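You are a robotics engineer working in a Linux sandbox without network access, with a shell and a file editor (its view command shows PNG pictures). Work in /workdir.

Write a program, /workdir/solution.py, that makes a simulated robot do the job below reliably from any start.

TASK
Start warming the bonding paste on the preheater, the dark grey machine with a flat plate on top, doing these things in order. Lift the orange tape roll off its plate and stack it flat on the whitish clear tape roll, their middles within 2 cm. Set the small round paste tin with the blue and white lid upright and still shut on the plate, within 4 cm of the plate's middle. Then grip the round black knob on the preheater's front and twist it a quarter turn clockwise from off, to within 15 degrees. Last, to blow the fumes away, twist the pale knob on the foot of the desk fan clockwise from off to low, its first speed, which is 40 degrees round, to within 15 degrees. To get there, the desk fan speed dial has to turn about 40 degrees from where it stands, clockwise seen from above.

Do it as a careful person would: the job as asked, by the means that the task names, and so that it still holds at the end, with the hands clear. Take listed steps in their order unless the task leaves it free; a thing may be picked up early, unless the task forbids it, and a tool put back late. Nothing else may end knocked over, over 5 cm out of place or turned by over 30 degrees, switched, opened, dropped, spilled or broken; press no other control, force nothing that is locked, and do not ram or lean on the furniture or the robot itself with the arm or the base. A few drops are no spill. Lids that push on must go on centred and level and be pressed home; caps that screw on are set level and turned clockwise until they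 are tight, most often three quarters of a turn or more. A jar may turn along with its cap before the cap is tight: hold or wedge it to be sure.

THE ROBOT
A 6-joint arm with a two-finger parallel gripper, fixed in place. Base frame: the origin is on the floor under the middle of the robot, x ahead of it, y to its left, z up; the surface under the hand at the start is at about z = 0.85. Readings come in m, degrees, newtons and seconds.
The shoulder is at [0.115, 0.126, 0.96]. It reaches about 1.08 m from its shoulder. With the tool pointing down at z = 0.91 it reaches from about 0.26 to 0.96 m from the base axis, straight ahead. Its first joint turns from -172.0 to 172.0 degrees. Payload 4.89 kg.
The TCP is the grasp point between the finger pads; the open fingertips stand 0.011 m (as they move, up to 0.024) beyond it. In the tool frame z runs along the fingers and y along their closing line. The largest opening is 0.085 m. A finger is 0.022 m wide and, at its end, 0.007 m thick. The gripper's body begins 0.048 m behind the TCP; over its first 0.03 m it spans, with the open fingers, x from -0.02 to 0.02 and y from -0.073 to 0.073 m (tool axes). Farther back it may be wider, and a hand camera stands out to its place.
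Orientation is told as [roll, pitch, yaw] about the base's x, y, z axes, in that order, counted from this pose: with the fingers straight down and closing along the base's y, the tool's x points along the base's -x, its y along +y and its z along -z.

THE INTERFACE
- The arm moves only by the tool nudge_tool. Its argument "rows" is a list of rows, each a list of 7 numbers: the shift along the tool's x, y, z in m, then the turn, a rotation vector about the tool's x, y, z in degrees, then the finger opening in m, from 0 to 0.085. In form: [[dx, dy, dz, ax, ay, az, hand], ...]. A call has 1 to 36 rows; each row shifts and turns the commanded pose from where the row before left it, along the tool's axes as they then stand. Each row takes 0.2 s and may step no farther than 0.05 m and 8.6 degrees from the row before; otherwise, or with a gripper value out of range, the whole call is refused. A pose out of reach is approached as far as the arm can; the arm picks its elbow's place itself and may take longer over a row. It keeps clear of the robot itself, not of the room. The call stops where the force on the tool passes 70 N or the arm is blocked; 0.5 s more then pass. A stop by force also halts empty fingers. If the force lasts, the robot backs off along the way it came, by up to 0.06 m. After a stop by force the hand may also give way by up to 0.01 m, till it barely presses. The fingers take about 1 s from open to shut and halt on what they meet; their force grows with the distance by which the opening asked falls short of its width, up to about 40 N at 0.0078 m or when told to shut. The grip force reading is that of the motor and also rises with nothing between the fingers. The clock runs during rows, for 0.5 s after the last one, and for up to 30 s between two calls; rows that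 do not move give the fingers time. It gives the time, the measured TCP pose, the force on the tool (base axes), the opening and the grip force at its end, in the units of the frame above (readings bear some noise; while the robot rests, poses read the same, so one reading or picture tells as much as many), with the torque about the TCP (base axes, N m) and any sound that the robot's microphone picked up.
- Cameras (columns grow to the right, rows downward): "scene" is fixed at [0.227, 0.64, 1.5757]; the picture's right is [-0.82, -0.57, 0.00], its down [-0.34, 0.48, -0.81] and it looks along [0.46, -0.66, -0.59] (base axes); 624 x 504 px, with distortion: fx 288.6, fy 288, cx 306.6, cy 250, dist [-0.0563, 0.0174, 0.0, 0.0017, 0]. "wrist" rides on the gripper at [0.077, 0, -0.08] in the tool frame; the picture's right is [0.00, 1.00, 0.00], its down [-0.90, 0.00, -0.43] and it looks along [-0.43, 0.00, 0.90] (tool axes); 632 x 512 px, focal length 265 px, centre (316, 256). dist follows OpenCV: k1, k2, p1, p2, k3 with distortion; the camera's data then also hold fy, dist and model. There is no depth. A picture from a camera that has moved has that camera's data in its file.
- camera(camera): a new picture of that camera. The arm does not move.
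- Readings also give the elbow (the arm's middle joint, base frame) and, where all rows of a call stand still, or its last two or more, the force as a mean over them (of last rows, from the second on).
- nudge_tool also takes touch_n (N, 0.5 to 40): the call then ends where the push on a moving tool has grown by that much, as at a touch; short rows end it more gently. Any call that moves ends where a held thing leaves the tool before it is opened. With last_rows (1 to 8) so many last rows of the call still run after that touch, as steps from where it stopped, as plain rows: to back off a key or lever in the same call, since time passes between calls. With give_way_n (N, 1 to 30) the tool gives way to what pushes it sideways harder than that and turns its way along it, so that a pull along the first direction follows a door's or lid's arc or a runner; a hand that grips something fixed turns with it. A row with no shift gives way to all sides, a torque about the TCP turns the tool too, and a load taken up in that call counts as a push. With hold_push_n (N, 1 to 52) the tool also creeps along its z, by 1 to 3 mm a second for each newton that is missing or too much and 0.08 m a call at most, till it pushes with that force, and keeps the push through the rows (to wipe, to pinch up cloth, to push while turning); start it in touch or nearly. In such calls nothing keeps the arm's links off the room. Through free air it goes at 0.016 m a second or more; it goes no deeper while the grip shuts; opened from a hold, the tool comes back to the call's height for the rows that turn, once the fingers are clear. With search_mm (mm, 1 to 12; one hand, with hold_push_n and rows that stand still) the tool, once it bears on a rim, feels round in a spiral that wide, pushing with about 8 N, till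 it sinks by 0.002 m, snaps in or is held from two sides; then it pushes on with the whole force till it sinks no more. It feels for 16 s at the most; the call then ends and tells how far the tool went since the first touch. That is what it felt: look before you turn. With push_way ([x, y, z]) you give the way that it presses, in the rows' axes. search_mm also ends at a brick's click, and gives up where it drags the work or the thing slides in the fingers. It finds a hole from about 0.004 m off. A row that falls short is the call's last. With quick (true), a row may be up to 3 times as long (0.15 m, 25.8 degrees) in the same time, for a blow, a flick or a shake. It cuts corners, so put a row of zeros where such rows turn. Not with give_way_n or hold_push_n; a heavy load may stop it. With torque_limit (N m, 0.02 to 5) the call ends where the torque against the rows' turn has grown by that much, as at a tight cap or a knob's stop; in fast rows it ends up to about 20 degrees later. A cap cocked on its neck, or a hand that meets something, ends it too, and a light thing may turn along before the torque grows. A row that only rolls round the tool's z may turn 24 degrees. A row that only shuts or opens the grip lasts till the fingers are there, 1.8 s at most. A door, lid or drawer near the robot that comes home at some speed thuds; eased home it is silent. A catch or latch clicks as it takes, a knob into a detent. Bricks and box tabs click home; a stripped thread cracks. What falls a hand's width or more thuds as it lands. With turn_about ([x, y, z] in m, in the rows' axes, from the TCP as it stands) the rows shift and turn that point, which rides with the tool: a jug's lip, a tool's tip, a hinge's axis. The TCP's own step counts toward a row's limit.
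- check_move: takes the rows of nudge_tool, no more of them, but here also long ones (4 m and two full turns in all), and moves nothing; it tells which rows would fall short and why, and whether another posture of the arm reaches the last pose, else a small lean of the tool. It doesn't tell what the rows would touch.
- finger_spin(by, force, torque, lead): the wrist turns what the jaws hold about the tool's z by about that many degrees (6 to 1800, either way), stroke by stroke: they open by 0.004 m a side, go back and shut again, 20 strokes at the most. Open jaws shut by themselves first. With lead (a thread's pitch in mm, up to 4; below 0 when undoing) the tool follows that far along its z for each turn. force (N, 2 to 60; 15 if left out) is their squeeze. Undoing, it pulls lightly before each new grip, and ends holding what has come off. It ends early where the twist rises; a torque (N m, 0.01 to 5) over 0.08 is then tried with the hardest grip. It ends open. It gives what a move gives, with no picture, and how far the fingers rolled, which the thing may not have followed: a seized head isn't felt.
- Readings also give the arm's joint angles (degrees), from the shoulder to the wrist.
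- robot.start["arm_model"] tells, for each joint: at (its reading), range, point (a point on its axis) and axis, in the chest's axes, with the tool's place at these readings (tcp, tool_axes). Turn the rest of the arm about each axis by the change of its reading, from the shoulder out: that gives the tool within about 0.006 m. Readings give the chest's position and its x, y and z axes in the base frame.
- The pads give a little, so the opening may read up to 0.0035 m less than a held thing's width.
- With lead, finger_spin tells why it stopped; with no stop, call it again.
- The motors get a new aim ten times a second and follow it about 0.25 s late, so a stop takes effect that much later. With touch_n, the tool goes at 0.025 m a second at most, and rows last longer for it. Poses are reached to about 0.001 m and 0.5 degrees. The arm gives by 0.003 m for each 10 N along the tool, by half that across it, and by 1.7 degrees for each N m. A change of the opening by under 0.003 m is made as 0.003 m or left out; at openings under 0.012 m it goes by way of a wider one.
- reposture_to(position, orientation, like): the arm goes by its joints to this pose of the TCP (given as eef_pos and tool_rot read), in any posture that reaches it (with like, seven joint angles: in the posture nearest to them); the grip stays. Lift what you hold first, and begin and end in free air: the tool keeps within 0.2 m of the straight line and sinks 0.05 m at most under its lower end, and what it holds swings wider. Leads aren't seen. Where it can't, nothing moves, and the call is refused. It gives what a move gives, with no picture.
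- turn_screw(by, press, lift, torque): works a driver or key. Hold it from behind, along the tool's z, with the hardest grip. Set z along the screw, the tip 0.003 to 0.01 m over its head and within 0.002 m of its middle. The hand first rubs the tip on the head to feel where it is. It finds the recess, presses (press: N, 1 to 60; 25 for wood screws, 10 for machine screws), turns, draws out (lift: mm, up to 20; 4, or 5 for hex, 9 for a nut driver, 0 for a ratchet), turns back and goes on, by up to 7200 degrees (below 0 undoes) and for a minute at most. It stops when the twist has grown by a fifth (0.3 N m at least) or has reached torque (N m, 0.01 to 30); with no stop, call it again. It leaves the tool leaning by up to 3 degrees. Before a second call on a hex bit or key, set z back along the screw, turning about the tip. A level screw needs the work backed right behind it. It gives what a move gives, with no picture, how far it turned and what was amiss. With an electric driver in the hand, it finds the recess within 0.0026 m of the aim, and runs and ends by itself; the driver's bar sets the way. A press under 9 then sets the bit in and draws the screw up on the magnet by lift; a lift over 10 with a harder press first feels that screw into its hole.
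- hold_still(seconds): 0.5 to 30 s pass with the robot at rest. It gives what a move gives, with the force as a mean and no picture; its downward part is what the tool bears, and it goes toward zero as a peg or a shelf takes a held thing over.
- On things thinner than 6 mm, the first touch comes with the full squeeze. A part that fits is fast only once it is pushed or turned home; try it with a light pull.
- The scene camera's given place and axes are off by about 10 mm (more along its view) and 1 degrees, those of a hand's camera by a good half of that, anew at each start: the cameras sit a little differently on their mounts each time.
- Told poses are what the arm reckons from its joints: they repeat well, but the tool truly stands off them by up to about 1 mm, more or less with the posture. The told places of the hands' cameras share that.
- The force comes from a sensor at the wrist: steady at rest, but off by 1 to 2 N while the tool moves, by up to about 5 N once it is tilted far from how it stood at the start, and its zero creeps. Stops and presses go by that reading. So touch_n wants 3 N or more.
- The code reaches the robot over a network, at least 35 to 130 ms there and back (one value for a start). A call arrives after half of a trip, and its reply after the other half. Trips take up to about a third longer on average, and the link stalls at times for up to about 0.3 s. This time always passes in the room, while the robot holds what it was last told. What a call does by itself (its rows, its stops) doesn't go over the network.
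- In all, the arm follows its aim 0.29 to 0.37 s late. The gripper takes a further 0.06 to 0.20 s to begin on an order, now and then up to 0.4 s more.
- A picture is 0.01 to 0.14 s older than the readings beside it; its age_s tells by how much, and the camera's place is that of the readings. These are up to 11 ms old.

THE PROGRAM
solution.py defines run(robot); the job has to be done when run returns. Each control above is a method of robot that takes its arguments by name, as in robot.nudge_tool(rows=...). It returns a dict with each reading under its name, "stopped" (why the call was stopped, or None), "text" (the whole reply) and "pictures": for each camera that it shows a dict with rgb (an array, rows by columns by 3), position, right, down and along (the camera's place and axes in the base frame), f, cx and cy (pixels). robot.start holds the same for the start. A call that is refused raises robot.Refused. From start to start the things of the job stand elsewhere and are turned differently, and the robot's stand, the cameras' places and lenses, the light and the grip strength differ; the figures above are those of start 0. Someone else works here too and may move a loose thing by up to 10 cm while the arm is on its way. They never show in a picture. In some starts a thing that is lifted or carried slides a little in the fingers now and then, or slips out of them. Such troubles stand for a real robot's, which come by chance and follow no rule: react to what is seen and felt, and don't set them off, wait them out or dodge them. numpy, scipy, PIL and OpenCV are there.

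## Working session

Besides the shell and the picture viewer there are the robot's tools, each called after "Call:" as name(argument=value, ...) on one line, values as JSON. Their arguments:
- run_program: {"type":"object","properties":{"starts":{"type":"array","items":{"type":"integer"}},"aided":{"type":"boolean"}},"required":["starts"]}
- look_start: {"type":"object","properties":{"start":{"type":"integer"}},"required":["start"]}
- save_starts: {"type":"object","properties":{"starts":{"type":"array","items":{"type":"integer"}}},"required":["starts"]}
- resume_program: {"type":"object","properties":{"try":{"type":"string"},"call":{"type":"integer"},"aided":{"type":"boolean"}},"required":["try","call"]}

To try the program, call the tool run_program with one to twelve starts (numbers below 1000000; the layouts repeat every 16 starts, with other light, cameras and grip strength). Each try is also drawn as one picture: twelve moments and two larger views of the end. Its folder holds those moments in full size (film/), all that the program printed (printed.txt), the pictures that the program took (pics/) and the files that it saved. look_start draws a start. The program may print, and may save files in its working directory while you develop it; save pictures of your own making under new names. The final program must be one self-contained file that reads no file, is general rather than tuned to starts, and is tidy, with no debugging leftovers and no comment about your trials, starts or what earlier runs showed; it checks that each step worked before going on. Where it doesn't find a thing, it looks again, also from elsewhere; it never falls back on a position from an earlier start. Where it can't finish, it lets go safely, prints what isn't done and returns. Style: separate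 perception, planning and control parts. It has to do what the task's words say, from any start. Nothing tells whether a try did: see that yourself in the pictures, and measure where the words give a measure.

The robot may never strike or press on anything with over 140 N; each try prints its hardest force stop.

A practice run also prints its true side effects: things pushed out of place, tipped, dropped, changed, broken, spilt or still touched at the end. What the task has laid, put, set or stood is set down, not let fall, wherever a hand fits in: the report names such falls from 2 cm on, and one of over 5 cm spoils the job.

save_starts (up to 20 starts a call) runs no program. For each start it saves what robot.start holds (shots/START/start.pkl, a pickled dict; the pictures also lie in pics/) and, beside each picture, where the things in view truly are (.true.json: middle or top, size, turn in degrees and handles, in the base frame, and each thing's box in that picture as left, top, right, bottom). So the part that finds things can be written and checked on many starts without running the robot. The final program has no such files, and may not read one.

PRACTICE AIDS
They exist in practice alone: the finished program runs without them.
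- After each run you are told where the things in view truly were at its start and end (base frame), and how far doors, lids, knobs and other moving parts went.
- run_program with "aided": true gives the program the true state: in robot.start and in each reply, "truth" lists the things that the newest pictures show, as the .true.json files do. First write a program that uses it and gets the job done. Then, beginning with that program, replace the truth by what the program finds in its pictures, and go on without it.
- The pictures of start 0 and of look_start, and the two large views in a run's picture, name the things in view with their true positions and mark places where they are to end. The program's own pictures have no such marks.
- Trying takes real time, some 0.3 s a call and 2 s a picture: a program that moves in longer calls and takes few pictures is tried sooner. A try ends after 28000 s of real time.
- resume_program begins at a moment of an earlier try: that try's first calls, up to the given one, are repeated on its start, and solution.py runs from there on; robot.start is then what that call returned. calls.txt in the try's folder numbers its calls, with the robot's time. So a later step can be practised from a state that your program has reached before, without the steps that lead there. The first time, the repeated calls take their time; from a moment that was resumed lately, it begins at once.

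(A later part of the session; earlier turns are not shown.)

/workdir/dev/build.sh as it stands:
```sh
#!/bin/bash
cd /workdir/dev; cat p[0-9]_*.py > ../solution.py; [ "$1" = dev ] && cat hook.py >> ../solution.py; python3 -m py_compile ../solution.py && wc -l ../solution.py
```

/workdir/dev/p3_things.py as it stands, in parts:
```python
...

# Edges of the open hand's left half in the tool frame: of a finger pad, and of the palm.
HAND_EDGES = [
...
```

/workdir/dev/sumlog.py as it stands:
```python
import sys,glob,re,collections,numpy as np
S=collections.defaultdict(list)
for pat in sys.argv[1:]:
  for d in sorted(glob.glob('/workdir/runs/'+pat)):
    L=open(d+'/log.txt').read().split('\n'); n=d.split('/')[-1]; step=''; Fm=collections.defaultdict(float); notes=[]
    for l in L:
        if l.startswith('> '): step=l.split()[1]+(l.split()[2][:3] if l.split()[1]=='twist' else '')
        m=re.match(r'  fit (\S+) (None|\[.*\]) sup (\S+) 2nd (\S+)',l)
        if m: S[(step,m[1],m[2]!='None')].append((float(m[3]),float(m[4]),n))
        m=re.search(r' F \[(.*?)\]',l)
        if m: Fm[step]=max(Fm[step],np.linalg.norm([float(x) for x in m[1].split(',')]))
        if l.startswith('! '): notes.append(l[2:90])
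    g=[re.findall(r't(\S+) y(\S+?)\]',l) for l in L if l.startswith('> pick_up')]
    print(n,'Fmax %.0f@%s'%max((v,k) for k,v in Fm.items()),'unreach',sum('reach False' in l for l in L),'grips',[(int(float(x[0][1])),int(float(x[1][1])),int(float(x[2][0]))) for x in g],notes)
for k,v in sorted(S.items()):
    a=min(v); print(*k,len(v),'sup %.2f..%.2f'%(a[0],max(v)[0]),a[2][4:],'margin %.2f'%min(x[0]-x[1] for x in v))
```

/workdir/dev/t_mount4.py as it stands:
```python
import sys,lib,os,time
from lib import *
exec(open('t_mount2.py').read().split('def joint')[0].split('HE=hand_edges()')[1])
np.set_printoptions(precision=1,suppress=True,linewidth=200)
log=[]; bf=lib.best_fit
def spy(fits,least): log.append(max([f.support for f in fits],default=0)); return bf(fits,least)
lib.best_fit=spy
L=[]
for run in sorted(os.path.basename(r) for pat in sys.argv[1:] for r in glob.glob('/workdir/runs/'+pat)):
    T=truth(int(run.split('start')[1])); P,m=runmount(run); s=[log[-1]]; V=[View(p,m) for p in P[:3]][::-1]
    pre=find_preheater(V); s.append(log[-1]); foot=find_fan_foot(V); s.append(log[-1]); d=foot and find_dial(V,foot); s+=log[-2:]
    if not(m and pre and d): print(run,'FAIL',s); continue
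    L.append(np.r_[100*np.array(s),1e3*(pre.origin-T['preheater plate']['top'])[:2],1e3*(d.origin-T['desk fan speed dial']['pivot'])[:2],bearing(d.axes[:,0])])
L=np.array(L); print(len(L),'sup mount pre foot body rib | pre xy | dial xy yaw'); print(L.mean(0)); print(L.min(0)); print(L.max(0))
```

Call:
run_program(starts=[5006,5007,5009,5012])

```text
start 5006: the program ran to its end; ended at 188 s after 139 calls; force stops 0; side effects: none; picture: runs/015_start5006/film.png
truly, at the start (base frame, m): heat tape roll middle [0.846, 0.2, 0.933], turned 116.0 degrees; clear tape roll middle [0.59, 0.183, 0.856], turned -121.0 degrees; bonding paste tin middle [0.657, -0.01, 0.858], turned -90.0 degrees; preheater plate top [0.88, 0.105, 0.928], turned -90.0 degrees; preheater dial middle [0.761, 0.05, 0.884], turned to 0.0 degrees (shut 0.0, open 270.0); desk fan speed dial middle [0.861, -0.208, 0.897], turned to 0.0 degrees (shut 0.0, open 120.0); rubber stamp middle [0.59, -0.15, 0.889], turned -80.0 degrees; ink pad middle [0.62, -0.29, 0.858], turned -90.0 degrees; desk fan vanes middle [0.887, -0.22, 1.115], turned to -0.0 degrees (shut 0.0, open 180.0); paste tin lid middle [0.657, -0.01, 0.865], turned -90.0 degrees
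truly, at the end (base frame, m): heat tape roll middle [0.589, 0.183, 0.867], turned 116.0 degrees; clear tape roll middle [0.59, 0.183, 0.856], turned -121.0 degrees; bonding paste tin middle [0.879, 0.105, 0.936], turned -91.0 degrees; preheater plate top [0.88, 0.105, 0.928], turned -90.0 degrees; preheater dial middle [0.761, 0.05, 0.884], turned to 89.2 degrees (shut 0.0, open 270.0); desk fan speed dial middle [0.861, -0.208, 0.897], turned to 46.5 degrees (shut 0.0, open 120.0); rubber stamp middle [0.59, -0.15, 0.889], turned -80.0 degrees; paste tin lid middle [0.879, 0.105, 0.943], turned -91.0 degrees; desk fan vanes middle [0.887, -0.22, 1.115], turned to 65966.9 degrees (shut 0.0, open 180.0); preheater middle [0.877, 0.105, 0.889], turned -90.0 degrees
truly, parts that move: preheater dial turns from 0 (shut) to 270 (open) degrees: 0 at the start, 0 to 89.2 on the way, 89.2 at the end; desk fan speed dial turns from 0 (shut) to 120 (open) degrees: 0 at the start, 0 to 46.5 on the way, 46.5 at the end; desk fan vanes turns from 0 (shut) to 180 (open) degrees: -0 at the start, -0 to 65966.9 on the way, 65966.9 at the end; test button slides from 0 (shut) to 3 (open) mm: -0 at the start, -0 to -0 on the way, -0 at the end; tester lid turns from 0 (shut) to 100 (open) degrees: 100 at the start, 100 to 100 on the way, 100 at the end
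The job is done.

start 5007: the program ran to its end; ended at 182 s after 139 calls; force stops 0; side effects: none; picture: runs/015_start5007/film.png
truly, at the start (base frame, m): heat tape roll middle [0.826, 0.076, 0.933], turned -89.0 degrees; clear tape roll middle [0.564, 0.185, 0.856], turned 29.0 degrees; preheater plate top [0.88, 0.105, 0.928], turned -90.0 degrees; preheater dial middle [0.761, 0.05, 0.884], turned to 0.0 degrees (shut 0.0, open 270.0); desk fan speed dial middle [0.861, -0.208, 0.897], turned to 0.0 degrees (shut 0.0, open 120.0); paste tin lid middle [0.657, -0.01, 0.865], turned -90.0 degrees; rubber stamp middle [0.59, -0.15, 0.889], turned -80.0 degrees; desk fan vanes middle [0.887, -0.22, 1.115], turned to -0.0 degrees (shut 0.0, open 180.0)
truly, at the end (base frame, m): heat tape roll middle [0.565, 0.184, 0.867], turned -87.0 degrees; clear tape roll middle [0.564, 0.185, 0.856], turned 29.0 degrees; bonding paste tin middle [0.88, 0.104, 0.936], turned -91.0 degrees; preheater plate top [0.88, 0.105, 0.928], turned -90.0 degrees; preheater dial middle [0.761, 0.05, 0.884], turned to 90.4 degrees (shut 0.0, open 270.0); desk fan speed dial middle [0.861, -0.208, 0.897], turned to 46.3 degrees (shut 0.0, open 120.0); rubber stamp middle [0.59, -0.15, 0.889], turned -80.0 degrees; paste tin lid middle [0.88, 0.104, 0.943], turned -91.0 degrees; desk fan vanes middle [0.887, -0.22, 1.115], turned to 63164.2 degrees (shut 0.0, open 180.0); preheater middle [0.877, 0.105, 0.889], turned -90.0 degrees
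truly, parts that move: preheater dial turns from 0 (shut) to 270 (open) degrees: 0 at the start, 0 to 90.4 on the way, 90.4 at the end; desk fan speed dial turns from 0 (shut) to 120 (open) degrees: 0 at the start, 0 to 46.3 on the way, 46.3 at the end; desk fan vanes turns from 0 (shut) to 180 (open) degrees: -0 at the start, -0 to 63164.2 on the way, 63164.2 at the end; test button slides from 0 (shut) to 3 (open) mm: -0 at the start, -0 to -0 on the way, -0 at the end
The job is done.

start 5009: the program ran to its end; ended at 185 s after 137 calls; force stops 0; side effects: none; picture: runs/015_start5009/film.png
truly, at the start (base frame, m): heat tape roll middle [0.857, 0.19, 0.933], turned 165.0 degrees; clear tape roll middle [0.679, 0.173, 0.856], turned -76.0 degrees; bonding paste tin middle [0.657, -0.01, 0.858], turned -90.0 degrees; preheater plate top [0.88, 0.105, 0.928], turned -90.0 degrees; preheater dial middle [0.761, 0.05, 0.884], turned to 0.0 degrees (shut 0.0, open 270.0); desk fan speed dial middle [0.861, -0.208, 0.897], turned to 0.0 degrees (shut 0.0, open 120.0); passed tray middle [0.6, 0.58, 0.864], turned -90.0 degrees; SB-3227 source board middle [0.632, 0.58, 0.855], turned -91.0 degrees
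truly, at the end (base frame, m): heat tape roll middle [0.68, 0.172, 0.867], turned 165.0 degrees; clear tape roll middle [0.679, 0.173, 0.856], turned -76.0 degrees; bonding paste tin middle [0.881, 0.104, 0.936], turned -90.0 degrees; preheater plate top [0.88, 0.105, 0.928], turned -90.0 degrees; preheater dial middle [0.761, 0.05, 0.884], turned to 89.8 degrees (shut 0.0, open 270.0); desk fan speed dial middle [0.861, -0.208, 0.897], turned to 47.5 degrees (shut 0.0, open 120.0); rubber stamp middle [0.59, -0.15, 0.889], turned -80.0 degrees; paste tin lid middle [0.881, 0.104, 0.943], turned -90.0 degrees; desk fan vanes middle [0.887, -0.22, 1.115], turned to 65032.7 degrees (shut 0.0, open 180.0); preheater middle [0.877, 0.105, 0.889], turned -90.0 degrees
truly, parts that move: preheater dial turns from 0 (shut) to 270 (open) degrees: 0 at the start, 0 to 89.8 on the way, 89.8 at the end; desk fan speed dial turns from 0 (shut) to 120 (open) degrees: 0 at the start, 0 to 47.5 on the way, 47.5 at the end; desk fan vanes turns from 0 (shut) to 180 (open) degrees: -0 at the start, -0 to 65032.7 on the way, 65032.7 at the end; test button slides from 0 (shut) to 3 (open) mm: -0 at the start, -0 to -0 on the way, -0 at the end; tester lid turns from 0 (shut) to 100 (open) degrees: 100 at the start, 100 to 100 on the way, 100 at the end
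The job is done.

start 5012: the program ran to its end; ended at 185 s after 139 calls; force stops 0; side effects: none; picture: runs/015_start5012/film.png
truly, at the start (base frame, m): heat tape roll middle [0.833, 0.163, 0.933], turned -136.0 degrees; clear tape roll middle [0.586, 0.259, 0.856], turned 104.0 degrees; bonding paste tin middle [0.657, 0.04, 0.858], turned -90.0 degrees; preheater plate top [0.88, 0.155, 0.928], turned -90.0 degrees; preheater dial middle [0.761, 0.1, 0.884], turned to 0.0 degrees (shut 0.0, open 270.0); desk fan speed dial middle [0.861, -0.158, 0.897], turned to 0.0 degrees (shut 0.0, open 120.0); rubber stamp middle [0.59, -0.1, 0.889], turned -80.0 degrees; paste tin lid middle [0.657, 0.04, 0.865], turned -90.0 degrees; desk fan vanes middle [0.887, -0.17, 1.115], turned to -0.0 degrees (shut 0.0, open 180.0); ink pad middle [0.62, -0.24, 0.858], turned -90.0 degrees
truly, at the end (base frame, m): heat tape roll middle [0.586, 0.26, 0.867], turned -132.0 degrees; clear tape roll middle [0.586, 0.259, 0.856], turned 104.0 degrees; bonding paste tin middle [0.879, 0.154, 0.936], turned -90.0 degrees; preheater plate top [0.88, 0.155, 0.928], turned -90.0 degrees; preheater dial middle [0.761, 0.1, 0.884], turned to 90.2 degrees (shut 0.0, open 270.0); desk fan speed dial middle [0.861, -0.158, 0.897], turned to 46.3 degrees (shut 0.0, open 120.0); rubber stamp middle [0.59, -0.1, 0.889], turned -80.0 degrees; desk fan vanes middle [0.887, -0.17, 1.115], turned to 69425.9 degrees (shut 0.0, open 180.0); paste tin lid middle [0.879, 0.154, 0.943], turned -90.0 degrees
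truly, parts that move: preheater dial turns from 0 (shut) to 270 (open) degrees: 0 at the start, 0 to 90.2 on the way, 90.2 at the end; desk fan speed dial turns from 0 (shut) to 120 (open) degrees: 0 at the start, 0 to 46.3 on the way, 46.3 at the end; desk fan vanes turns from 0 (shut) to 180 (open) degrees: -0 at the start, -0 to 69425.9 on the way, 69425.9 at the end; test button slides from 0 (shut) to 3 (open) mm: -0 at the start, -0 to -0 on the way, -0 at the end
The job is done.
```

```bash
cd /workdir/dev; sed -i "s|^    T=truth(int|    if len(glob.glob('/workdir/runs/%s/pics/*wrist.png'%run))<5: print(run,'no pictures'); continue\n    T=truth(int|" t_mount4.py; (python3 t_mount4.py '008_*' '009_*' > /tmp/a.txt 2>&1 &  python3 t_mount4.py '010_*' '013_*' > /tmp/b.txt 2>&1; wait); cat /tmp/a.txt /tmp/b.txt; python3 sumlog.py '015_*' | grep survey
awk 'length>120{print FILENAME":"FNR": "length}' p[0-9]_*.py; ./build.sh; grep -n "open(\|import \|print(" ../solution.py; sed -n '/^def hand_outline/,/^# Outlines take/p' ../solution.py
```

```text
008_start117 no pictures
8 sup mount pre foot body rib | pre xy | dial xy yaw
[ 90.5  86.1  69.5  70.8  91.9  -1.9  -2.   -0.3  -2.  -24.4]
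[ 83.3  73.1  50.3  60.6  86.4  -4.4  -3.   -2.   -3.  -25.6]
[ 93.   91.1  75.2  74.5  94.6   0.6  -0.5   3.2  -0.1 -23. ]
24 sup mount pre foot body rib | pre xy | dial xy yaw
[ 91.   86.4  71.2  71.4  90.8  -1.7  -1.2   0.1  -1.4 -24.5]
[ 84.1  78.3  56.1  63.6  83.5  -4.9  -2.8  -1.8  -3.6 -25.7]
[ 94.2  91.2  79.5  78.4  94.2   0.6   0.9   1.4   0.8 -23.4]
survey find_dial True 8 sup 0.64..0.93 start5009 margin 0.28
survey find_fan_foot True 4 sup 0.53..0.63 start5009 margin 0.22
survey find_knob True 4 sup 1.00..1.00 start5006 margin 1.00
survey find_mount True 4 sup 0.95..0.99 start5007 margin 0.51
survey find_preheater True 16 sup 0.50..0.73 start5012 margin 0.03
survey settle_mount True 4 sup 0.76..0.84 start5007 margin 0.76
1198 ../solution.py
6:from collections import namedtuple
7:from functools import lru_cache
8:from itertools import cycle, product
9:from operator import itemgetter
11:import cv2
12:import numpy as np
13:from scipy.ndimage import maximum_filter
14:from scipy.spatial.transform import Rotation
1173:                print(f"Looking again: {mishap}")
1198:    print("Not done: " + "; ".join(words for _, words in steps) if steps else "The job is done.")
def hand_outline(eye):
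    """The hand's origin and axes are those that the camera is told to have."""
    camera = Pose(CAMERA_PLACE, turn(Y, -CAMERA_PITCH) @ np.column_stack([Y, -X, Z]))
    edges = []
    for start, end in np.array(HAND_EDGES):
        edges.append(line(camera.local(start), camera.local(end), "light"))
        edges.append(line(camera.local(end * [1, -1, 1]), camera.local(start * [1, -1, 1]), "light"))
    return edges


def hand_view(pictures, mount=None):
    """The pictures blended, so that only the hand stays sharp."""
    blend = np.mean([picture["rgb"] for picture in pictures], axis=0)
    return View(dict(pictures[0], rgb=blend, position=np.zeros(3), right=X, down=Y, along=Z), mount)


def find_mount(pictures):
    """How the wrist camera truly sits, from pictures that show the open hand and the preheater."""
    views = [hand_view(pictures)]
    shifts = grid(span(0.018, 0.001), span(0.018, 0.001), span(0.028, 0.002))
    guesses = scan(views, hand_outline, HOME, shifts, count=12)
    hand = best_fit([refine(views, hand_outline, guess, [0.01] * 3 + [0.5] * 3) for guess in guesses], 0.55)
    return hand and settle_mount(pictures, hand.inverted())


def settle_mount(pictures, rough):
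    """The hand alone leaves the camera's pitch in doubt, so try several and let the preheater decide."""
    finger = hand_outline(None)[0].points.mean(axis=0)
    return best_fit([fit_mount(pictures, rough.swung(finger, X, pitch)) for pitch in (-1.2, 0, 1.2)], 0.6)


def fit_mount(pictures, guess):
    """Fit the camera's mount and the preheater's pose together."""
    views = [View(picture, guess) for picture in pictures]
    hand, preheater = hand_view(pictures, guess), find_preheater(views, least=0)

    def sights(values):
        undone = HOME.stepped(values[:6]).inverted()
        seen = [(hand, hand_outline, HOME), *product(views, [preheater_outline], [preheater.stepped(values[6:])])]
        return [(view, outline, view.camera.carry(undone).carry(view.camera.relative(pose)))
                for view, outline, pose in seen]

    values, support = adjust(sights, [0.005] * 3 + [1] * 3 + [0.02, 0.02, 0, 0, 0, 2], (6, 5, 4, 3, 2, 2))
    return Fit(guess.stepped(values[:6]), support)


# Outlines take the eye's place in the thing's own frame. Rolls and tin have their origin in the
```

```bash
cd /workdir/dev; python3 - <<'E'
def sub(f,a,b):
    s=open(f).read(); assert s.count(a)==1,(f,a,s.count(a)); open(f,'w').write(s.replace(a,b))
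sub('p3_things.py','''# Outlines take the eye's place in the thing's own frame. Rolls and tin have their origin in the
# middle of their underside.
''','''# Rolls and tin have their origin in the middle of their underside.
''')
sub('p3_things.py','''# Edges of the open hand's left half''','''# An outline takes the eye's place in a thing's own frame and gives the edges that show from there.

# Edges of the open hand's left half''')
E
./build.sh; md5sum ../solution.py; grep -n "^# " ../solution.py | grep -v -- '-----' | cut -c1-130; tail -5 ../solution.py
```

```text
1199 ../solution.py
68a3cab8db53bae8ce4cb4d8f00de120  ../solution.py
17:# Dimensions and frames
130:# Perception: fitting outlines to pictures
133:# Tones are sums of log colours, so shadows and colour casts leave their edges much the same.
144:# Points along an edge. Seen from the camera the tone is higher to the left of the tangents;
145:# with the tone "any", either side may be the higher.
366:# Perception: the things of the job
369:# An outline takes the eye's place in a thing's own frame and gives the edges that show from there.
371:# Edges of the open hand's left half in the tool frame: of a finger pad, and of the palm.
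429:# Rolls and tin have their origin in the middle of their underside.
637:# Planning
647:# A round thing to carry: the pads close on `width`, at one of the `offsets` from its middle along
648:# their closing line, with the fingers pointing into its top face at one of the `elevations`.
655:# grip is the tool's pose in the thing's frame. That frame goes from source, by way of clear and
656:# of the height carry_z, to target.
659:# The hand closes at grip, which it reaches from standoff, and swings about the axis through pivot.
859:# Control
934:# The job
             (job.stack_rolls, "see that the rolls are still stacked")]
    while steps and job.complete(steps[0][0]):
        steps.pop(0)
    job.withdraw()
    print("Not done: " + "; ".join(words for _, words in steps) if steps else "The job is done.")
```

Call:
run_program(starts=[70000,71601,73202,74803,76404,78005,79606,81207,82808,84409,86010,87611])

```text
start 70000: the program ran to its end; ended at 185 s after 139 calls; force stops 0; side effects: none; picture: runs/016_start70000/film.png
truly, at the start (base frame, m): heat tape roll middle [0.909, 0.047, 0.933], turned 168.0 degrees; clear tape roll middle [0.615, 0.102, 0.856], turned 87.0 degrees; bonding paste tin middle [0.657, -0.06, 0.858], turned -90.0 degrees; preheater plate top [0.88, 0.055, 0.928], turned -90.0 degrees; preheater dial middle [0.761, 0.0, 0.884], turned to 0.0 degrees (shut 0.0, open 270.0); desk fan speed dial middle [0.861, -0.258, 0.897], turned to 0.0 degrees (shut 0.0, open 120.0); paste tin lid middle [0.657, -0.06, 0.865], turned -90.0 degrees; test button middle [0.806, 0.325, 0.894], slid to -0.0 (shut 0.0, open 0.003)
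truly, at the end (base frame, m): heat tape roll middle [0.614, 0.102, 0.867], turned 169.0 degrees; clear tape roll middle [0.615, 0.102, 0.856], turned 87.0 degrees; bonding paste tin middle [0.879, 0.054, 0.936], turned -90.0 degrees; preheater plate top [0.88, 0.055, 0.928], turned -90.0 degrees; preheater dial middle [0.761, 0.0, 0.884], turned to 89.9 degrees (shut 0.0, open 270.0); desk fan speed dial middle [0.861, -0.258, 0.897], turned to 46.0 degrees (shut 0.0, open 120.0); paste tin lid middle [0.879, 0.054, 0.943], turned -90.0 degrees; rubber stamp middle [0.59, -0.2, 0.889], turned -80.0 degrees; preheater middle [0.877, 0.055, 0.889], turned -90.0 degrees
truly, parts that move: preheater dial turns from 0 (shut) to 270 (open) degrees: 0 at the start, 0 to 89.9 on the way, 89.9 at the end; desk fan speed dial turns from 0 (shut) to 120 (open) degrees: 0 at the start, 0 to 46 on the way, 46 at the end; test button slides from 0 (shut) to 3 (open) mm: -0 at the start, -0 to -0 on the way, -0 at the end; desk fan vanes turns from 0 (shut) to 180 (open) degrees: -0 at the start, -0 to 45029.7 on the way, 45029.7 at the end
The job is done.

start 71601: the program ran to its end; ended at 174 s after 137 calls; force stops 0; side effects: none; picture: runs/016_start71601/film.png
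truly, at the start (base frame, m): heat tape roll middle [0.857, 0.19, 0.933], turned 165.0 degrees; clear tape roll middle [0.679, 0.173, 0.856], turned -76.0 degrees; bonding paste tin middle [0.657, -0.01, 0.858], turned -90.0 degrees; preheater plate top [0.88, 0.105, 0.928], turned -90.0 degrees; preheater dial middle [0.761, 0.05, 0.884], turned to 0.0 degrees (shut 0.0, open 270.0); desk fan speed dial middle [0.861, -0.208, 0.897], turned to 0.0 degrees (shut 0.0, open 120.0)
truly, at the end (base frame, m): heat tape roll middle [0.68, 0.172, 0.867], turned 169.0 degrees; clear tape roll middle [0.679, 0.173, 0.856], turned -76.0 degrees; bonding paste tin middle [0.879, 0.103, 0.936], turned -90.0 degrees; preheater plate top [0.88, 0.105, 0.928], turned -90.0 degrees; preheater dial middle [0.761, 0.05, 0.884], turned to 89.8 degrees (shut 0.0, open 270.0); desk fan speed dial middle [0.861, -0.208, 0.897], turned to 46.1 degrees (shut 0.0, open 120.0); rubber stamp middle [0.59, -0.15, 0.889], turned -80.0 degrees; paste tin lid middle [0.879, 0.103, 0.943], turned -90.0 degrees; desk fan vanes middle [0.887, -0.22, 1.115], turned to 59780.4 degrees (shut 0.0, open 180.0); preheater middle [0.877, 0.105, 0.889], turned -90.0 degrees
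truly, parts that move: preheater dial turns from 0 (shut) to 270 (open) degrees: 0 at the start, 0 to 89.8 on the way, 89.8 at the end; desk fan speed dial turns from 0 (shut) to 120 (open) degrees: 0 at the start, 0 to 46.1 on the way, 46.1 at the end; desk fan vanes turns from 0 (shut) to 180 (open) degrees: -0 at the start, -0 to 59780.4 on the way, 59780.4 at the end; test button slides from 0 (shut) to 3 (open) mm: -0 at the start, -0 to -0 on the way, -0 at the end; tester lid turns from 0 (shut) to 100 (open) degrees: 100 at the start, 100 to 100 on the way, 100 at the end
The job is done.

start 73202: the program ran to its end; ended at 231 s after 163 calls; force stops 0; side effects: none; picture: runs/016_start73202/film.png
truly, at the start (base frame, m): heat tape roll middle [0.856, 0.189, 0.933], turned 143.0 degrees; clear tape roll middle [0.618, 0.268, 0.856], turned 113.0 degrees; bonding paste tin middle [0.657, -0.01, 0.858], turned -90.0 degrees; preheater plate top [0.88, 0.105, 0.928], turned -90.0 degrees; preheater dial middle [0.761, 0.05, 0.884], turned to 0.0 degrees (shut 0.0, open 270.0); desk fan speed dial middle [0.861, -0.208, 0.897], turned to 0.0 degrees (shut 0.0, open 120.0); rubber stamp middle [0.59, -0.15, 0.889], turned -80.0 degrees; ink pad middle [0.62, -0.29, 0.858], turned -90.0 degrees; paste tin lid middle [0.657, -0.01, 0.865], turned -90.0 degrees
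truly, at the end (base frame, m): heat tape roll middle [0.618, 0.268, 0.867], turned 146.0 degrees; clear tape roll middle [0.618, 0.268, 0.856], turned 113.0 degrees; bonding paste tin middle [0.88, 0.103, 0.936], turned -90.0 degrees; preheater plate top [0.88, 0.105, 0.928], turned -90.0 degrees; preheater dial middle [0.761, 0.05, 0.884], turned to 90.1 degrees (shut 0.0, open 270.0); desk fan speed dial middle [0.861, -0.208, 0.897], turned to 46.4 degrees (shut 0.0, open 120.0); rubber stamp middle [0.59, -0.15, 0.889], turned -80.0 degrees; paste tin lid middle [0.88, 0.103, 0.943], turned -90.0 degrees; desk fan vanes middle [0.887, -0.22, 1.115], turned to 75964.4 degrees (shut 0.0, open 180.0); preheater middle [0.877, 0.105, 0.889], turned -90.0 degrees
truly, parts that move: preheater dial turns from 0 (shut) to 270 (open) degrees: 0 at the start, 0 to 90.1 on the way, 90.1 at the end; desk fan speed dial turns from 0 (shut) to 120 (open) degrees: 0 at the start, 0 to 46.4 on the way, 46.4 at the end; desk fan vanes turns from 0 (shut) to 180 (open) degrees: -0 at the start, -0 to 75964.4 on the way, 75964.4 at the end; test button slides from 0 (shut) to 3 (open) mm: -0 at the start, -0 to -0 on the way, -0 at the end; tester lid turns from 0 (shut) to 100 (open) degrees: 100 at the start, 100 to 100 on the way, 100 at the end
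Looking again: stopped in row 1: the held thing left the tool; the commanded pose is now the measured one
The job is done.

start 74803: the program ran to its end; ended at 212 s after 168 calls; force stops 0; side effects: none; picture: runs/016_start74803/film.png
truly, at the start (base frame, m): heat tape roll middle [0.933, 0.127, 0.933], turned -110.0 degrees; clear tape roll middle [0.668, 0.242, 0.856], turned -25.0 degrees; bonding paste tin middle [0.657, 0.04, 0.858], turned -90.0 degrees; preheater plate top [0.88, 0.155, 0.928], turned -90.0 degrees; preheater dial middle [0.761, 0.1, 0.884], turned to 0.0 degrees (shut 0.0, open 270.0); desk fan speed dial middle [0.861, -0.158, 0.897], turned to 0.0 degrees (shut 0.0, open 120.0)
truly, at the end (base frame, m): heat tape roll middle [0.668, 0.241, 0.867], turned -109.0 degrees; clear tape roll middle [0.668, 0.242, 0.856], turned -25.0 degrees; bonding paste tin middle [0.879, 0.153, 0.936], turned -90.0 degrees; preheater plate top [0.88, 0.155, 0.928], turned -90.0 degrees; preheater dial middle [0.761, 0.1, 0.884], turned to 90.3 degrees (shut 0.0, open 270.0); desk fan speed dial middle [0.861, -0.158, 0.897], turned to 47.2 degrees (shut 0.0, open 120.0); rubber stamp middle [0.59, -0.1, 0.889], turned -80.0 degrees; desk fan vanes middle [0.887, -0.17, 1.115], turned to 68895.7 degrees (shut 0.0, open 180.0); paste tin lid middle [0.879, 0.153, 0.943], turned -90.0 degrees
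truly, parts that move: preheater dial turns from 0 (shut) to 270 (open) degrees: 0 at the start, 0 to 90.3 on the way, 90.3 at the end; desk fan speed dial turns from 0 (shut) to 120 (open) degrees: 0 at the start, 0 to 47.2 on the way, 47.2 at the end; desk fan vanes turns from 0 (shut) to 180 (open) degrees: -0 at the start, -0 to 68895.7 on the way, 68895.7 at the end; test button slides from 0 (shut) to 3 (open) mm: -0 at the start, -0 to -0 on the way, -0 at the end; tester lid turns from 0 (shut) to 100 (open) degrees: 100 at the start, 100 to 100 on the way, 100 at the end
Looking again: the orange tape roll no longer shows where it was
The job is done.

start 76404: the program ran to its end; ended at 194 s after 139 calls; force stops 0; side effects: none; picture: runs/016_start76404/film.png
truly, at the start (base frame, m): heat tape roll middle [0.833, 0.163, 0.933], turned -136.0 degrees; clear tape roll middle [0.586, 0.259, 0.856], turned 104.0 degrees; bonding paste tin middle [0.657, 0.04, 0.858], turned -90.0 degrees; preheater plate top [0.88, 0.155, 0.928], turned -90.0 degrees; preheater dial middle [0.761, 0.1, 0.884], turned to 0.0 degrees (shut 0.0, open 270.0); desk fan speed dial middle [0.861, -0.158, 0.897], turned to 0.0 degrees (shut 0.0, open 120.0); paste tin lid middle [0.657, 0.04, 0.865], turned -90.0 degrees
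truly, at the end (base frame, m): heat tape roll middle [0.587, 0.258, 0.867], turned -131.0 degrees; clear tape roll middle [0.586, 0.259, 0.856], turned 104.0 degrees; bonding paste tin middle [0.88, 0.152, 0.936], turned -90.0 degrees; preheater plate top [0.88, 0.155, 0.928], turned -90.0 degrees; preheater dial middle [0.761, 0.1, 0.884], turned to 89.5 degrees (shut 0.0, open 270.0); desk fan speed dial middle [0.861, -0.158, 0.897], turned to 46.5 degrees (shut 0.0, open 120.0); rubber stamp middle [0.59, -0.1, 0.889], turned -80.0 degrees; desk fan vanes middle [0.887, -0.17, 1.115], turned to 69047.2 degrees (shut 0.0, open 180.0); paste tin lid middle [0.88, 0.152, 0.943], turned -90.0 degrees
truly, parts that move: preheater dial turns from 0 (shut) to 270 (open) degrees: 0 at the start, 0 to 89.5 on the way, 89.5 at the end; desk fan speed dial turns from 0 (shut) to 120 (open) degrees: 0 at the start, 0 to 46.5 on the way, 46.5 at the end; desk fan vanes turns from 0 (shut) to 180 (open) degrees: -0 at the start, -0 to 69047.2 on the way, 69047.2 at the end; test button slides from 0 (shut) to 3 (open) mm: -0 at the start, -0 to -0 on the way, -0 at the end
The job is done.

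start 78005: the program ran to its end; ended at 181 s after 139 calls; force stops 0; side effects: none; picture: runs/016_start78005/film.png
truly, at the start (base frame, m): heat tape roll middle [0.851, 0.15, 0.933], turned 103.0 degrees; clear tape roll middle [0.569, 0.15, 0.856], turned -82.0 degrees; bonding paste tin middle [0.657, -0.06, 0.858], turned -90.0 degrees; preheater plate top [0.88, 0.055, 0.928], turned -90.0 degrees; preheater dial middle [0.761, 0.0, 0.884], turned to 0.0 degrees (shut 0.0, open 270.0); desk fan speed dial middle [0.861, -0.257, 0.897], turned to 0.0 degrees (shut 0.0, open 120.0); rubber stamp middle [0.59, -0.2, 0.889], turned -80.0 degrees; ink pad middle [0.62, -0.34, 0.858], turned -90.0 degrees; desk fan vanes middle [0.887, -0.269, 1.115], turned to -0.0 degrees (shut 0.0, open 180.0); paste tin lid middle [0.657, -0.06, 0.865], turned -90.0 degrees
truly, at the end (base frame, m): heat tape roll middle [0.571, 0.149, 0.867], turned 104.0 degrees; clear tape roll middle [0.569, 0.15, 0.856], turned -82.0 degrees; bonding paste tin middle [0.879, 0.053, 0.936], turned -91.0 degrees; preheater plate top [0.88, 0.055, 0.928], turned -90.0 degrees; preheater dial middle [0.761, 0.0, 0.884], turned to 89.7 degrees (shut 0.0, open 270.0); desk fan speed dial middle [0.861, -0.257, 0.897], turned to 47.1 degrees (shut 0.0, open 120.0); paste tin lid middle [0.879, 0.053, 0.943], turned -91.0 degrees; rubber stamp middle [0.59, -0.2, 0.889], turned -80.0 degrees; preheater middle [0.877, 0.055, 0.889], turned -90.0 degrees
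truly, parts that move: preheater dial turns from 0 (shut) to 270 (open) degrees: 0 at the start, 0 to 89.7 on the way, 89.7 at the end; desk fan speed dial turns from 0 (shut) to 120 (open) degrees: 0 at the start, 0 to 47.1 on the way, 47.1 at the end; desk fan vanes turns from 0 (shut) to 180 (open) degrees: -0 at the start, -0 to 41088.3 on the way, 41088.3 at the end; test button slides from 0 (shut) to 3 (open) mm: -0 at the start, -0 to -0 on the way, -0 at the end; tester lid turns from 0 (shut) to 100 (open) degrees: 100 at the start, 100 to 100 on the way, 100 at the end
The job is done.

start 79606: the program ran to its end; ended at 186 s after 139 calls; force stops 0; side effects: none; picture: runs/016_start79606/film.png
truly, at the start (base frame, m): heat tape roll middle [0.895, -0.017, 0.933], turned 75.0 degrees; clear tape roll middle [0.667, 0.09, 0.856], turned 5.0 degrees; bonding paste tin middle [0.707, -0.06, 0.858], turned -90.0 degrees; preheater plate top [0.93, 0.055, 0.928], turned -90.0 degrees; preheater dial middle [0.811, 0.0, 0.884], turned to 0.0 degrees (shut 0.0, open 270.0); desk fan speed dial middle [0.911, -0.258, 0.897], turned to 0.0 degrees (shut 0.0, open 120.0); rubber stamp middle [0.64, -0.2, 0.889], turned -80.0 degrees; paste tin lid middle [0.707, -0.06, 0.865], turned -90.0 degrees; ink pad middle [0.67, -0.34, 0.858], turned -90.0 degrees; desk fan vanes middle [0.937, -0.27, 1.115], turned to -0.0 degrees (shut 0.0, open 180.0)
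truly, at the end (base frame, m): heat tape roll middle [0.667, 0.09, 0.867], turned 78.0 degrees; clear tape roll middle [0.667, 0.09, 0.856], turned 5.0 degrees; bonding paste tin middle [0.928, 0.053, 0.936], turned -90.0 degrees; preheater plate top [0.93, 0.055, 0.928], turned -90.0 degrees; preheater dial middle [0.811, 0.0, 0.884], turned to 91.3 degrees (shut 0.0, open 270.0); desk fan speed dial middle [0.911, -0.258, 0.897], turned to 46.2 degrees (shut 0.0, open 120.0); rubber stamp middle [0.64, -0.2, 0.889], turned -80.0 degrees; paste tin lid middle [0.928, 0.053, 0.943], turned -90.0 degrees
truly, parts that move: preheater dial turns from 0 (shut) to 270 (open) degrees: 0 at the start, 0 to 91.3 on the way, 91.3 at the end; desk fan speed dial turns from 0 (shut) to 120 (open) degrees: 0 at the start, 0 to 46.2 on the way, 46.2 at the end; desk fan vanes turns from 0 (shut) to 180 (open) degrees: -0 at the start, -0 to 46697 on the way, 46697 at the end; test button slides from 0 (shut) to 3 (open) mm: -0 at the start, -0 to -0 on the way, -0 at the end
The job is done.

start 81207: the program ran to its end; ended at 182 s after 139 calls; force stops 0; side effects: none; picture: runs/016_start81207/film.png
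truly, at the start (base frame, m): heat tape roll middle [0.833, 0.089, 0.933], turned 179.0 degrees; clear tape roll middle [0.678, 0.325, 0.856], turned -85.0 degrees; bonding paste tin middle [0.657, 0.04, 0.858], turned -90.0 degrees; preheater plate top [0.88, 0.155, 0.928], turned -90.0 degrees; preheater dial middle [0.761, 0.1, 0.884], turned to 0.0 degrees (shut 0.0, open 270.0); desk fan speed dial middle [0.861, -0.157, 0.897], turned to 0.0 degrees (shut 0.0, open 120.0); ink pad middle [0.62, -0.24, 0.858], turned -90.0 degrees; rubber stamp middle [0.59, -0.1, 0.889], turned -80.0 degrees
truly, at the end (base frame, m): heat tape roll middle [0.679, 0.324, 0.867], turned -176.0 degrees; clear tape roll middle [0.678, 0.325, 0.856], turned -85.0 degrees; bonding paste tin middle [0.877, 0.151, 0.936], turned -90.0 degrees; preheater plate top [0.88, 0.155, 0.928], turned -90.0 degrees; preheater dial middle [0.761, 0.1, 0.884], turned to 88.6 degrees (shut 0.0, open 270.0); desk fan speed dial middle [0.861, -0.157, 0.897], turned to 46.7 degrees (shut 0.0, open 120.0); rubber stamp middle [0.59, -0.1, 0.889], turned -80.0 degrees; desk fan vanes middle [0.887, -0.169, 1.115], turned to 64729.7 degrees (shut 0.0, open 180.0); paste tin lid middle [0.877, 0.151, 0.943], turned -90.0 degrees
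truly, parts that move: preheater dial turns from 0 (shut) to 270 (open) degrees: 0 at the start, 0 to 88.7 on the way, 88.6 at the end; desk fan speed dial turns from 0 (shut) to 120 (open) degrees: 0 at the start, 0 to 46.7 on the way, 46.7 at the end; desk fan vanes turns from 0 (shut) to 180 (open) degrees: -0 at the start, -0 to 64729.7 on the way, 64729.7 at the end; test button slides from 0 (shut) to 3 (open) mm: -0 at the start, -0 to -0 on the way, -0 at the end; tester lid turns from 0 (shut) to 100 (open) degrees: 100 at the start, 100 to 100 on the way, 100 at the end
The job is done.

start 82808: the program ran to its end; ended at 198 s after 139 calls; force stops 0; side effects: none; picture: runs/016_start82808/film.png
truly, at the start (base frame, m): heat tape roll middle [0.881, 0.016, 0.933], turned 63.0 degrees; clear tape roll middle [0.597, 0.198, 0.856], turned -50.0 degrees; preheater plate top [0.88, 0.105, 0.928], turned -90.0 degrees; preheater dial middle [0.761, 0.05, 0.884], turned to 0.0 degrees (shut 0.0, open 270.0); desk fan speed dial middle [0.861, -0.208, 0.897], turned to 0.0 degrees (shut 0.0, open 120.0); ink pad middle [0.62, -0.29, 0.858], turned -90.0 degrees; rubber stamp middle [0.59, -0.15, 0.889], turned -80.0 degrees
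truly, at the end (base frame, m): heat tape roll middle [0.597, 0.198, 0.867], turned 64.0 degrees; clear tape roll middle [0.597, 0.198, 0.856], turned -50.0 degrees; bonding paste tin middle [0.878, 0.103, 0.936], turned -90.0 degrees; preheater plate top [0.88, 0.105, 0.928], turned -90.0 degrees; preheater dial middle [0.761, 0.05, 0.884], turned to 90.1 degrees (shut 0.0, open 270.0); desk fan speed dial middle [0.861, -0.208, 0.897], turned to 46.6 degrees (shut 0.0, open 120.0); rubber stamp middle [0.59, -0.15, 0.889], turned -80.0 degrees; paste tin lid middle [0.878, 0.103, 0.943], turned -90.0 degrees; desk fan vanes middle [0.887, -0.22, 1.115], turned to 71142.7 degrees (shut 0.0, open 180.0); preheater middle [0.877, 0.105, 0.889], turned -90.0 degrees
truly, parts that move: preheater dial turns from 0 (shut) to 270 (open) degrees: 0 at the start, 0 to 90.1 on the way, 90.1 at the end; desk fan speed dial turns from 0 (shut) to 120 (open) degrees: 0 at the start, 0 to 46.6 on the way, 46.6 at the end; desk fan vanes turns from 0 (shut) to 180 (open) degrees: -0 at the start, -0 to 71142.7 on the way, 71142.7 at the end; test button slides from 0 (shut) to 3 (open) mm: -0 at the start, -0 to -0 on the way, -0 at the end
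The job is done.

start 84409: the program ran to its end; ended at 184 s after 139 calls; force stops 0; side effects: none; picture: runs/016_start84409/film.png
truly, at the start (base frame, m): heat tape roll middle [0.873, 0.182, 0.933], turned -78.0 degrees; clear tape roll middle [0.583, 0.135, 0.856], turned -167.0 degrees; bonding paste tin middle [0.657, -0.06, 0.858], turned -90.0 degrees; preheater plate top [0.88, 0.055, 0.928], turned -90.0 degrees; preheater dial middle [0.761, 0.0, 0.884], turned to 0.0 degrees (shut 0.0, open 270.0); desk fan speed dial middle [0.861, -0.257, 0.897], turned to 0.0 degrees (shut 0.0, open 120.0); ink pad middle [0.62, -0.34, 0.858], turned -90.0 degrees; rubber stamp middle [0.59, -0.2, 0.889], turned -80.0 degrees
truly, at the end (base frame, m): heat tape roll middle [0.582, 0.136, 0.867], turned -79.0 degrees; clear tape roll middle [0.583, 0.135, 0.856], turned -167.0 degrees; bonding paste tin middle [0.879, 0.055, 0.936], turned -90.0 degrees; preheater plate top [0.88, 0.055, 0.928], turned -90.0 degrees; preheater dial middle [0.761, 0.0, 0.884], turned to 90.3 degrees (shut 0.0, open 270.0); desk fan speed dial middle [0.861, -0.257, 0.897], turned to 46.5 degrees (shut 0.0, open 120.0); paste tin lid middle [0.879, 0.055, 0.943], turned -90.0 degrees; rubber stamp middle [0.59, -0.2, 0.889], turned -80.0 degrees; preheater middle [0.877, 0.055, 0.889], turned -90.0 degrees
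truly, parts that move: preheater dial turns from 0 (shut) to 270 (open) degrees: 0 at the start, 0 to 90.3 on the way, 90.3 at the end; desk fan speed dial turns from 0 (shut) to 120 (open) degrees: 0 at the start, 0 to 46.5 on the way, 46.5 at the end; desk fan vanes turns from 0 (shut) to 180 (open) degrees: -0 at the start, -0 to 44423.3 on the way, 44423.3 at the end; test button slides from 0 (shut) to 3 (open) mm: -0 at the start, -0 to -0 on the way, -0 at the end; tester lid turns from 0 (shut) to 100 (open) degrees: 100 at the start, 100 to 100 on the way, 100 at the end
The job is done.

start 86010: the program ran to its end; ended at 183 s after 140 calls; force stops 0; side effects: none; picture: runs/016_start86010/film.png
truly, at the start (base frame, m): heat tape roll middle [0.881, 0.262, 0.933], turned -73.0 degrees; clear tape roll middle [0.624, 0.268, 0.856], turned -167.0 degrees; preheater plate top [0.88, 0.105, 0.928], turned -90.0 degrees; preheater dial middle [0.761, 0.05, 0.884], turned to 0.0 degrees (shut 0.0, open 270.0); desk fan speed dial middle [0.861, -0.208, 0.897], turned to 0.0 degrees (shut 0.0, open 120.0)
truly, at the end (base frame, m): heat tape roll middle [0.623, 0.266, 0.867], turned -75.0 degrees; clear tape roll middle [0.624, 0.268, 0.856], turned -167.0 degrees; bonding paste tin middle [0.879, 0.104, 0.936], turned -90.0 degrees; preheater plate top [0.88, 0.105, 0.928], turned -90.0 degrees; preheater dial middle [0.761, 0.05, 0.884], turned to 90.8 degrees (shut 0.0, open 270.0); desk fan speed dial middle [0.861, -0.208, 0.897], turned to 46.9 degrees (shut 0.0, open 120.0); rubber stamp middle [0.59, -0.15, 0.889], turned -80.0 degrees; paste tin lid middle [0.879, 0.104, 0.943], turned -90.0 degrees; desk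 fan vanes middle [0.887, -0.22, 1.115], turned to 64578.2 degrees (shut 0.0, open 180.0); preheater middle [0.877, 0.105, 0.889], turned -90.0 degrees
truly, parts that move: preheater dial turns from 0 (shut) to 270 (open) degrees: 0 at the start, 0 to 90.8 on the way, 90.8 at the end; desk fan speed dial turns from 0 (shut) to 120 (open) degrees: 0 at the start, 0 to 46.9 on the way, 46.9 at the end; desk fan vanes turns from 0 (shut) to 180 (open) degrees: -0 at the start, -0 to 64578.2 on the way, 64578.2 at the end; test button slides from 0 (shut) to 3 (open) mm: -0 at the start, -0 to -0 on the way, -0 at the end; tester lid turns from 0 (shut) to 100 (open) degrees: 100 at the start, 100 to 100 on the way, 100 at the end
The job is done.

start 87611: the program ran to its end; ended at 193 s after 139 calls; force stops 0; side effects: none; picture: runs/016_start87611/film.png
truly, at the start (base frame, m): heat tape roll middle [0.866, -0.033, 0.933], turned 49.0 degrees; clear tape roll middle [0.558, 0.199, 0.856], turned -171.0 degrees; bonding paste tin middle [0.657, -0.06, 0.858], turned -90.0 degrees; preheater plate top [0.88, 0.055, 0.928], turned -90.0 degrees; preheater dial middle [0.761, 0.0, 0.884], turned to 0.0 degrees (shut 0.0, open 270.0); desk fan speed dial middle [0.861, -0.257, 0.897], turned to 0.0 degrees (shut 0.0, open 120.0); rubber stamp middle [0.59, -0.2, 0.889], turned -80.0 degrees; ink pad middle [0.62, -0.34, 0.858], turned -90.0 degrees; desk fan vanes middle [0.887, -0.269, 1.115], turned to -0.0 degrees (shut 0.0, open 180.0); paste tin lid middle [0.657, -0.06, 0.865], turned -90.0 degrees
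truly, at the end (base frame, m): heat tape roll middle [0.558, 0.199, 0.867], turned 52.0 degrees; clear tape roll middle [0.558, 0.199, 0.856], turned -171.0 degrees; bonding paste tin middle [0.878, 0.053, 0.936], turned -90.0 degrees; preheater plate top [0.88, 0.055, 0.928], turned -90.0 degrees; preheater dial middle [0.761, 0.0, 0.884], turned to 90.2 degrees (shut 0.0, open 270.0); desk fan speed dial middle [0.861, -0.257, 0.897], turned to 47.3 degrees (shut 0.0, open 120.0); paste tin lid middle [0.878, 0.053, 0.943], turned -90.0 degrees; rubber stamp middle [0.59, -0.2, 0.889], turned -80.0 degrees; preheater middle [0.877, 0.055, 0.889], turned -90.0 degrees
truly, parts that move: preheater dial turns from 0 (shut) to 270 (open) degrees: 0 at the start, 0 to 90.2 on the way, 90.2 at the end; desk fan speed dial turns from 0 (shut) to 120 (open) degrees: 0 at the start, 0 to 47.3 on the way, 47.3 at the end; desk fan vanes turns from 0 (shut) to 180 (open) degrees: -0 at the start, -0 to 42932.7 on the way, 42932.7 at the end; test button slides from 0 (shut) to 3 (open) mm: -0 at the start, -0 to -0 on the way, -0 at the end
The job is done.
```

Call:
run_program(starts=[160012,320013,480014,640015])

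```text
start 160012: the program ran to its end; ended at 191 s after 139 calls; force stops 0; side effects: none; picture: runs/017_start160012/film.png
truly, at the start (base frame, m): heat tape roll middle [0.891, 0.057, 0.933], turned 150.0 degrees; clear tape roll middle [0.694, 0.149, 0.856], turned -174.0 degrees; bonding paste tin middle [0.707, -0.01, 0.858], turned -90.0 degrees; preheater plate top [0.93, 0.105, 0.928], turned -90.0 degrees; preheater dial middle [0.811, 0.05, 0.884], turned to 0.0 degrees (shut 0.0, open 270.0); desk fan speed dial middle [0.911, -0.208, 0.897], turned to 0.0 degrees (shut 0.0, open 120.0)
truly, at the end (base frame, m): heat tape roll middle [0.693, 0.148, 0.867], turned 152.0 degrees; clear tape roll middle [0.694, 0.149, 0.856], turned -174.0 degrees; bonding paste tin middle [0.924, 0.102, 0.936], turned -90.0 degrees; preheater plate top [0.93, 0.105, 0.928], turned -90.0 degrees; preheater dial middle [0.811, 0.05, 0.884], turned to 90.2 degrees (shut 0.0, open 270.0); desk fan speed dial middle [0.911, -0.208, 0.897], turned to 48.4 degrees (shut 0.0, open 120.0); rubber stamp middle [0.64, -0.15, 0.889], turned -80.0 degrees; paste tin lid middle [0.924, 0.102, 0.943], turned -90.0 degrees
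truly, parts that move: preheater dial turns from 0 (shut) to 270 (open) degrees: 0 at the start, 0 to 90.2 on the way, 90.2 at the end; desk fan speed dial turns from 0 (shut) to 120 (open) degrees: 0 at the start, 0 to 48.4 on the way, 48.4 at the end; desk fan vanes turns from 0 (shut) to 180 (open) degrees: -0 at the start, -0 to 42402.1 on the way, 42402.1 at the end; test button slides from 0 (shut) to 3 (open) mm: -0 at the start, -0 to -0 on the way, -0 at the end
The job is done.

start 320013: the program ran to its end; ended at 189 s after 153 calls; force stops 0; side effects: none; picture: runs/017_start320013/film.png
truly, at the start (base frame, m): heat tape roll middle [0.942, 0.2, 0.933], turned 162.0 degrees; clear tape roll middle [0.742, 0.259, 0.856], turned -107.0 degrees; bonding paste tin middle [0.707, -0.01, 0.858], turned -90.0 degrees; preheater plate top [0.93, 0.105, 0.928], turned -90.0 degrees; preheater dial middle [0.811, 0.05, 0.884], turned to 0.0 degrees (shut 0.0, open 270.0); desk fan speed dial middle [0.911, -0.208, 0.897], turned to 0.0 degrees (shut 0.0, open 120.0); rubber stamp middle [0.64, -0.15, 0.889], turned -80.0 degrees; ink pad middle [0.67, -0.29, 0.858], turned -90.0 degrees; desk fan vanes middle [0.937, -0.22, 1.115], turned to -0.0 degrees (shut 0.0, open 180.0)
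truly, at the end (base frame, m): heat tape roll middle [0.742, 0.258, 0.867], turned 162.0 degrees; clear tape roll middle [0.742, 0.259, 0.856], turned -107.0 degrees; bonding paste tin middle [0.926, 0.103, 0.936], turned -90.0 degrees; preheater plate top [0.93, 0.105, 0.928], turned -90.0 degrees; preheater dial middle [0.811, 0.05, 0.884], turned to 89.3 degrees (shut 0.0, open 270.0); desk fan speed dial middle [0.911, -0.208, 0.897], turned to 46.7 degrees (shut 0.0, open 120.0); rubber stamp middle [0.64, -0.15, 0.889], turned -80.0 degrees; paste tin lid middle [0.926, 0.103, 0.943], turned -90.0 degrees
truly, parts that move: preheater dial turns from 0 (shut) to 270 (open) degrees: 0 at the start, 0 to 89.3 on the way, 89.3 at the end; desk fan speed dial turns from 0 (shut) to 120 (open) degrees: 0 at the start, 0 to 46.7 on the way, 46.7 at the end; desk fan vanes turns from 0 (shut) to 180 (open) degrees: -0 at the start, -0 to 44246.5 on the way, 44246.5 at the end; test button slides from 0 (shut) to 3 (open) mm: -0 at the start, -0 to -0 on the way, -0 at the end; tester lid turns from 0 (shut) to 100 (open) degrees: 100 at the start, 100 to 100 on the way, 100 at the end
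The job is done.

start 480014: the program ran to its end; ended at 208 s after 158 calls; force stops 0; side effects: none; picture: runs/017_start480014/film.png
truly, at the start (base frame, m): heat tape roll middle [0.846, 0.2, 0.933], turned 116.0 degrees; clear tape roll middle [0.59, 0.183, 0.856], turned -121.0 degrees; bonding paste tin middle [0.657, -0.01, 0.858], turned -90.0 degrees; preheater plate top [0.88, 0.105, 0.928], turned -90.0 degrees; preheater dial middle [0.761, 0.05, 0.884], turned to 0.0 degrees (shut 0.0, open 270.0); desk fan speed dial middle [0.861, -0.208, 0.897], turned to 0.0 degrees (shut 0.0, open 120.0)
truly, at the end (base frame, m): heat tape roll middle [0.59, 0.181, 0.867], turned 114.0 degrees; clear tape roll middle [0.59, 0.183, 0.856], turned -121.0 degrees; bonding paste tin middle [0.879, 0.102, 0.936], turned -89.0 degrees; preheater plate top [0.88, 0.105, 0.928], turned -90.0 degrees; preheater dial middle [0.761, 0.05, 0.884], turned to 89.4 degrees (shut 0.0, open 270.0); desk fan speed dial middle [0.861, -0.208, 0.897], turned to 46.1 degrees (shut 0.0, open 120.0); rubber stamp middle [0.59, -0.15, 0.889], turned -80.0 degrees; paste tin lid middle [0.879, 0.102, 0.943], turned -89.0 degrees; desk fan vanes middle [0.887, -0.22, 1.115], turned to 63189.4 degrees (shut 0.0, open 180.0); preheater middle [0.877, 0.105, 0.889], turned -90.0 degrees
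truly, parts that move: preheater dial turns from 0 (shut) to 270 (open) degrees: 0 at the start, 0 to 89.4 on the way, 89.4 at the end; desk fan speed dial turns from 0 (shut) to 120 (open) degrees: 0 at the start, 0 to 46.1 on the way, 46.1 at the end; desk fan vanes turns from 0 (shut) to 180 (open) degrees: -0 at the start, -0 to 63189.4 on the way, 63189.4 at the end; test button slides from 0 (shut) to 3 (open) mm: -0 at the start, -0 to -0 on the way, -0 at the end; tester lid turns from 0 (shut) to 100 (open) degrees: 100 at the start, 100 to 100 on the way, 100 at the end
Looking again: stopped in row 5: the held thing left the tool; the commanded pose is now the measured one
The job is done.

start 640015: the program ran to its end; ended at 183 s after 139 calls; force stops 0; side effects: none; picture: runs/017_start640015/film.png
truly, at the start (base frame, m): heat tape roll middle [0.826, 0.076, 0.933], turned -89.0 degrees; clear tape roll middle [0.564, 0.185, 0.856], turned 29.0 degrees; bonding paste tin middle [0.657, -0.01, 0.858], turned -90.0 degrees; preheater plate top [0.88, 0.105, 0.928], turned -90.0 degrees; preheater dial middle [0.761, 0.05, 0.884], turned to 0.0 degrees (shut 0.0, open 270.0); desk fan speed dial middle [0.861, -0.207, 0.897], turned to 0.0 degrees (shut 0.0, open 120.0); paste tin lid middle [0.657, -0.01, 0.865], turned -90.0 degrees; rubber stamp middle [0.59, -0.15, 0.889], turned -80.0 degrees
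truly, at the end (base frame, m): heat tape roll middle [0.565, 0.183, 0.867], turned -87.0 degrees; clear tape roll middle [0.564, 0.185, 0.856], turned 29.0 degrees; bonding paste tin middle [0.881, 0.103, 0.936], turned -90.0 degrees; preheater plate top [0.88, 0.105, 0.928], turned -90.0 degrees; preheater dial middle [0.761, 0.05, 0.884], turned to 89.8 degrees (shut 0.0, open 270.0); desk fan speed dial middle [0.861, -0.207, 0.897], turned to 48.0 degrees (shut 0.0, open 120.0); rubber stamp middle [0.59, -0.15, 0.889], turned -80.0 degrees; paste tin lid middle [0.881, 0.103, 0.943], turned -90.0 degrees; desk fan vanes middle [0.887, -0.219, 1.115], turned to 65259.9 degrees (shut 0.0, open 180.0); preheater middle [0.877, 0.105, 0.889], turned -90.0 degrees
truly, parts that move: preheater dial turns from 0 (shut) to 270 (open) degrees: 0 at the start, 0 to 89.8 on the way, 89.8 at the end; desk fan speed dial turns from 0 (shut) to 120 (open) degrees: 0 at the start, 0 to 48 on the way, 48 at the end; desk fan vanes turns from 0 (shut) to 180 (open) degrees: -0 at the start, -0 to 65259.9 on the way, 65259.9 at the end; test button slides from 0 (shut) to 3 (open) mm: -0 at the start, -0 to -0 on the way, -0 at the end
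The job is done.
```

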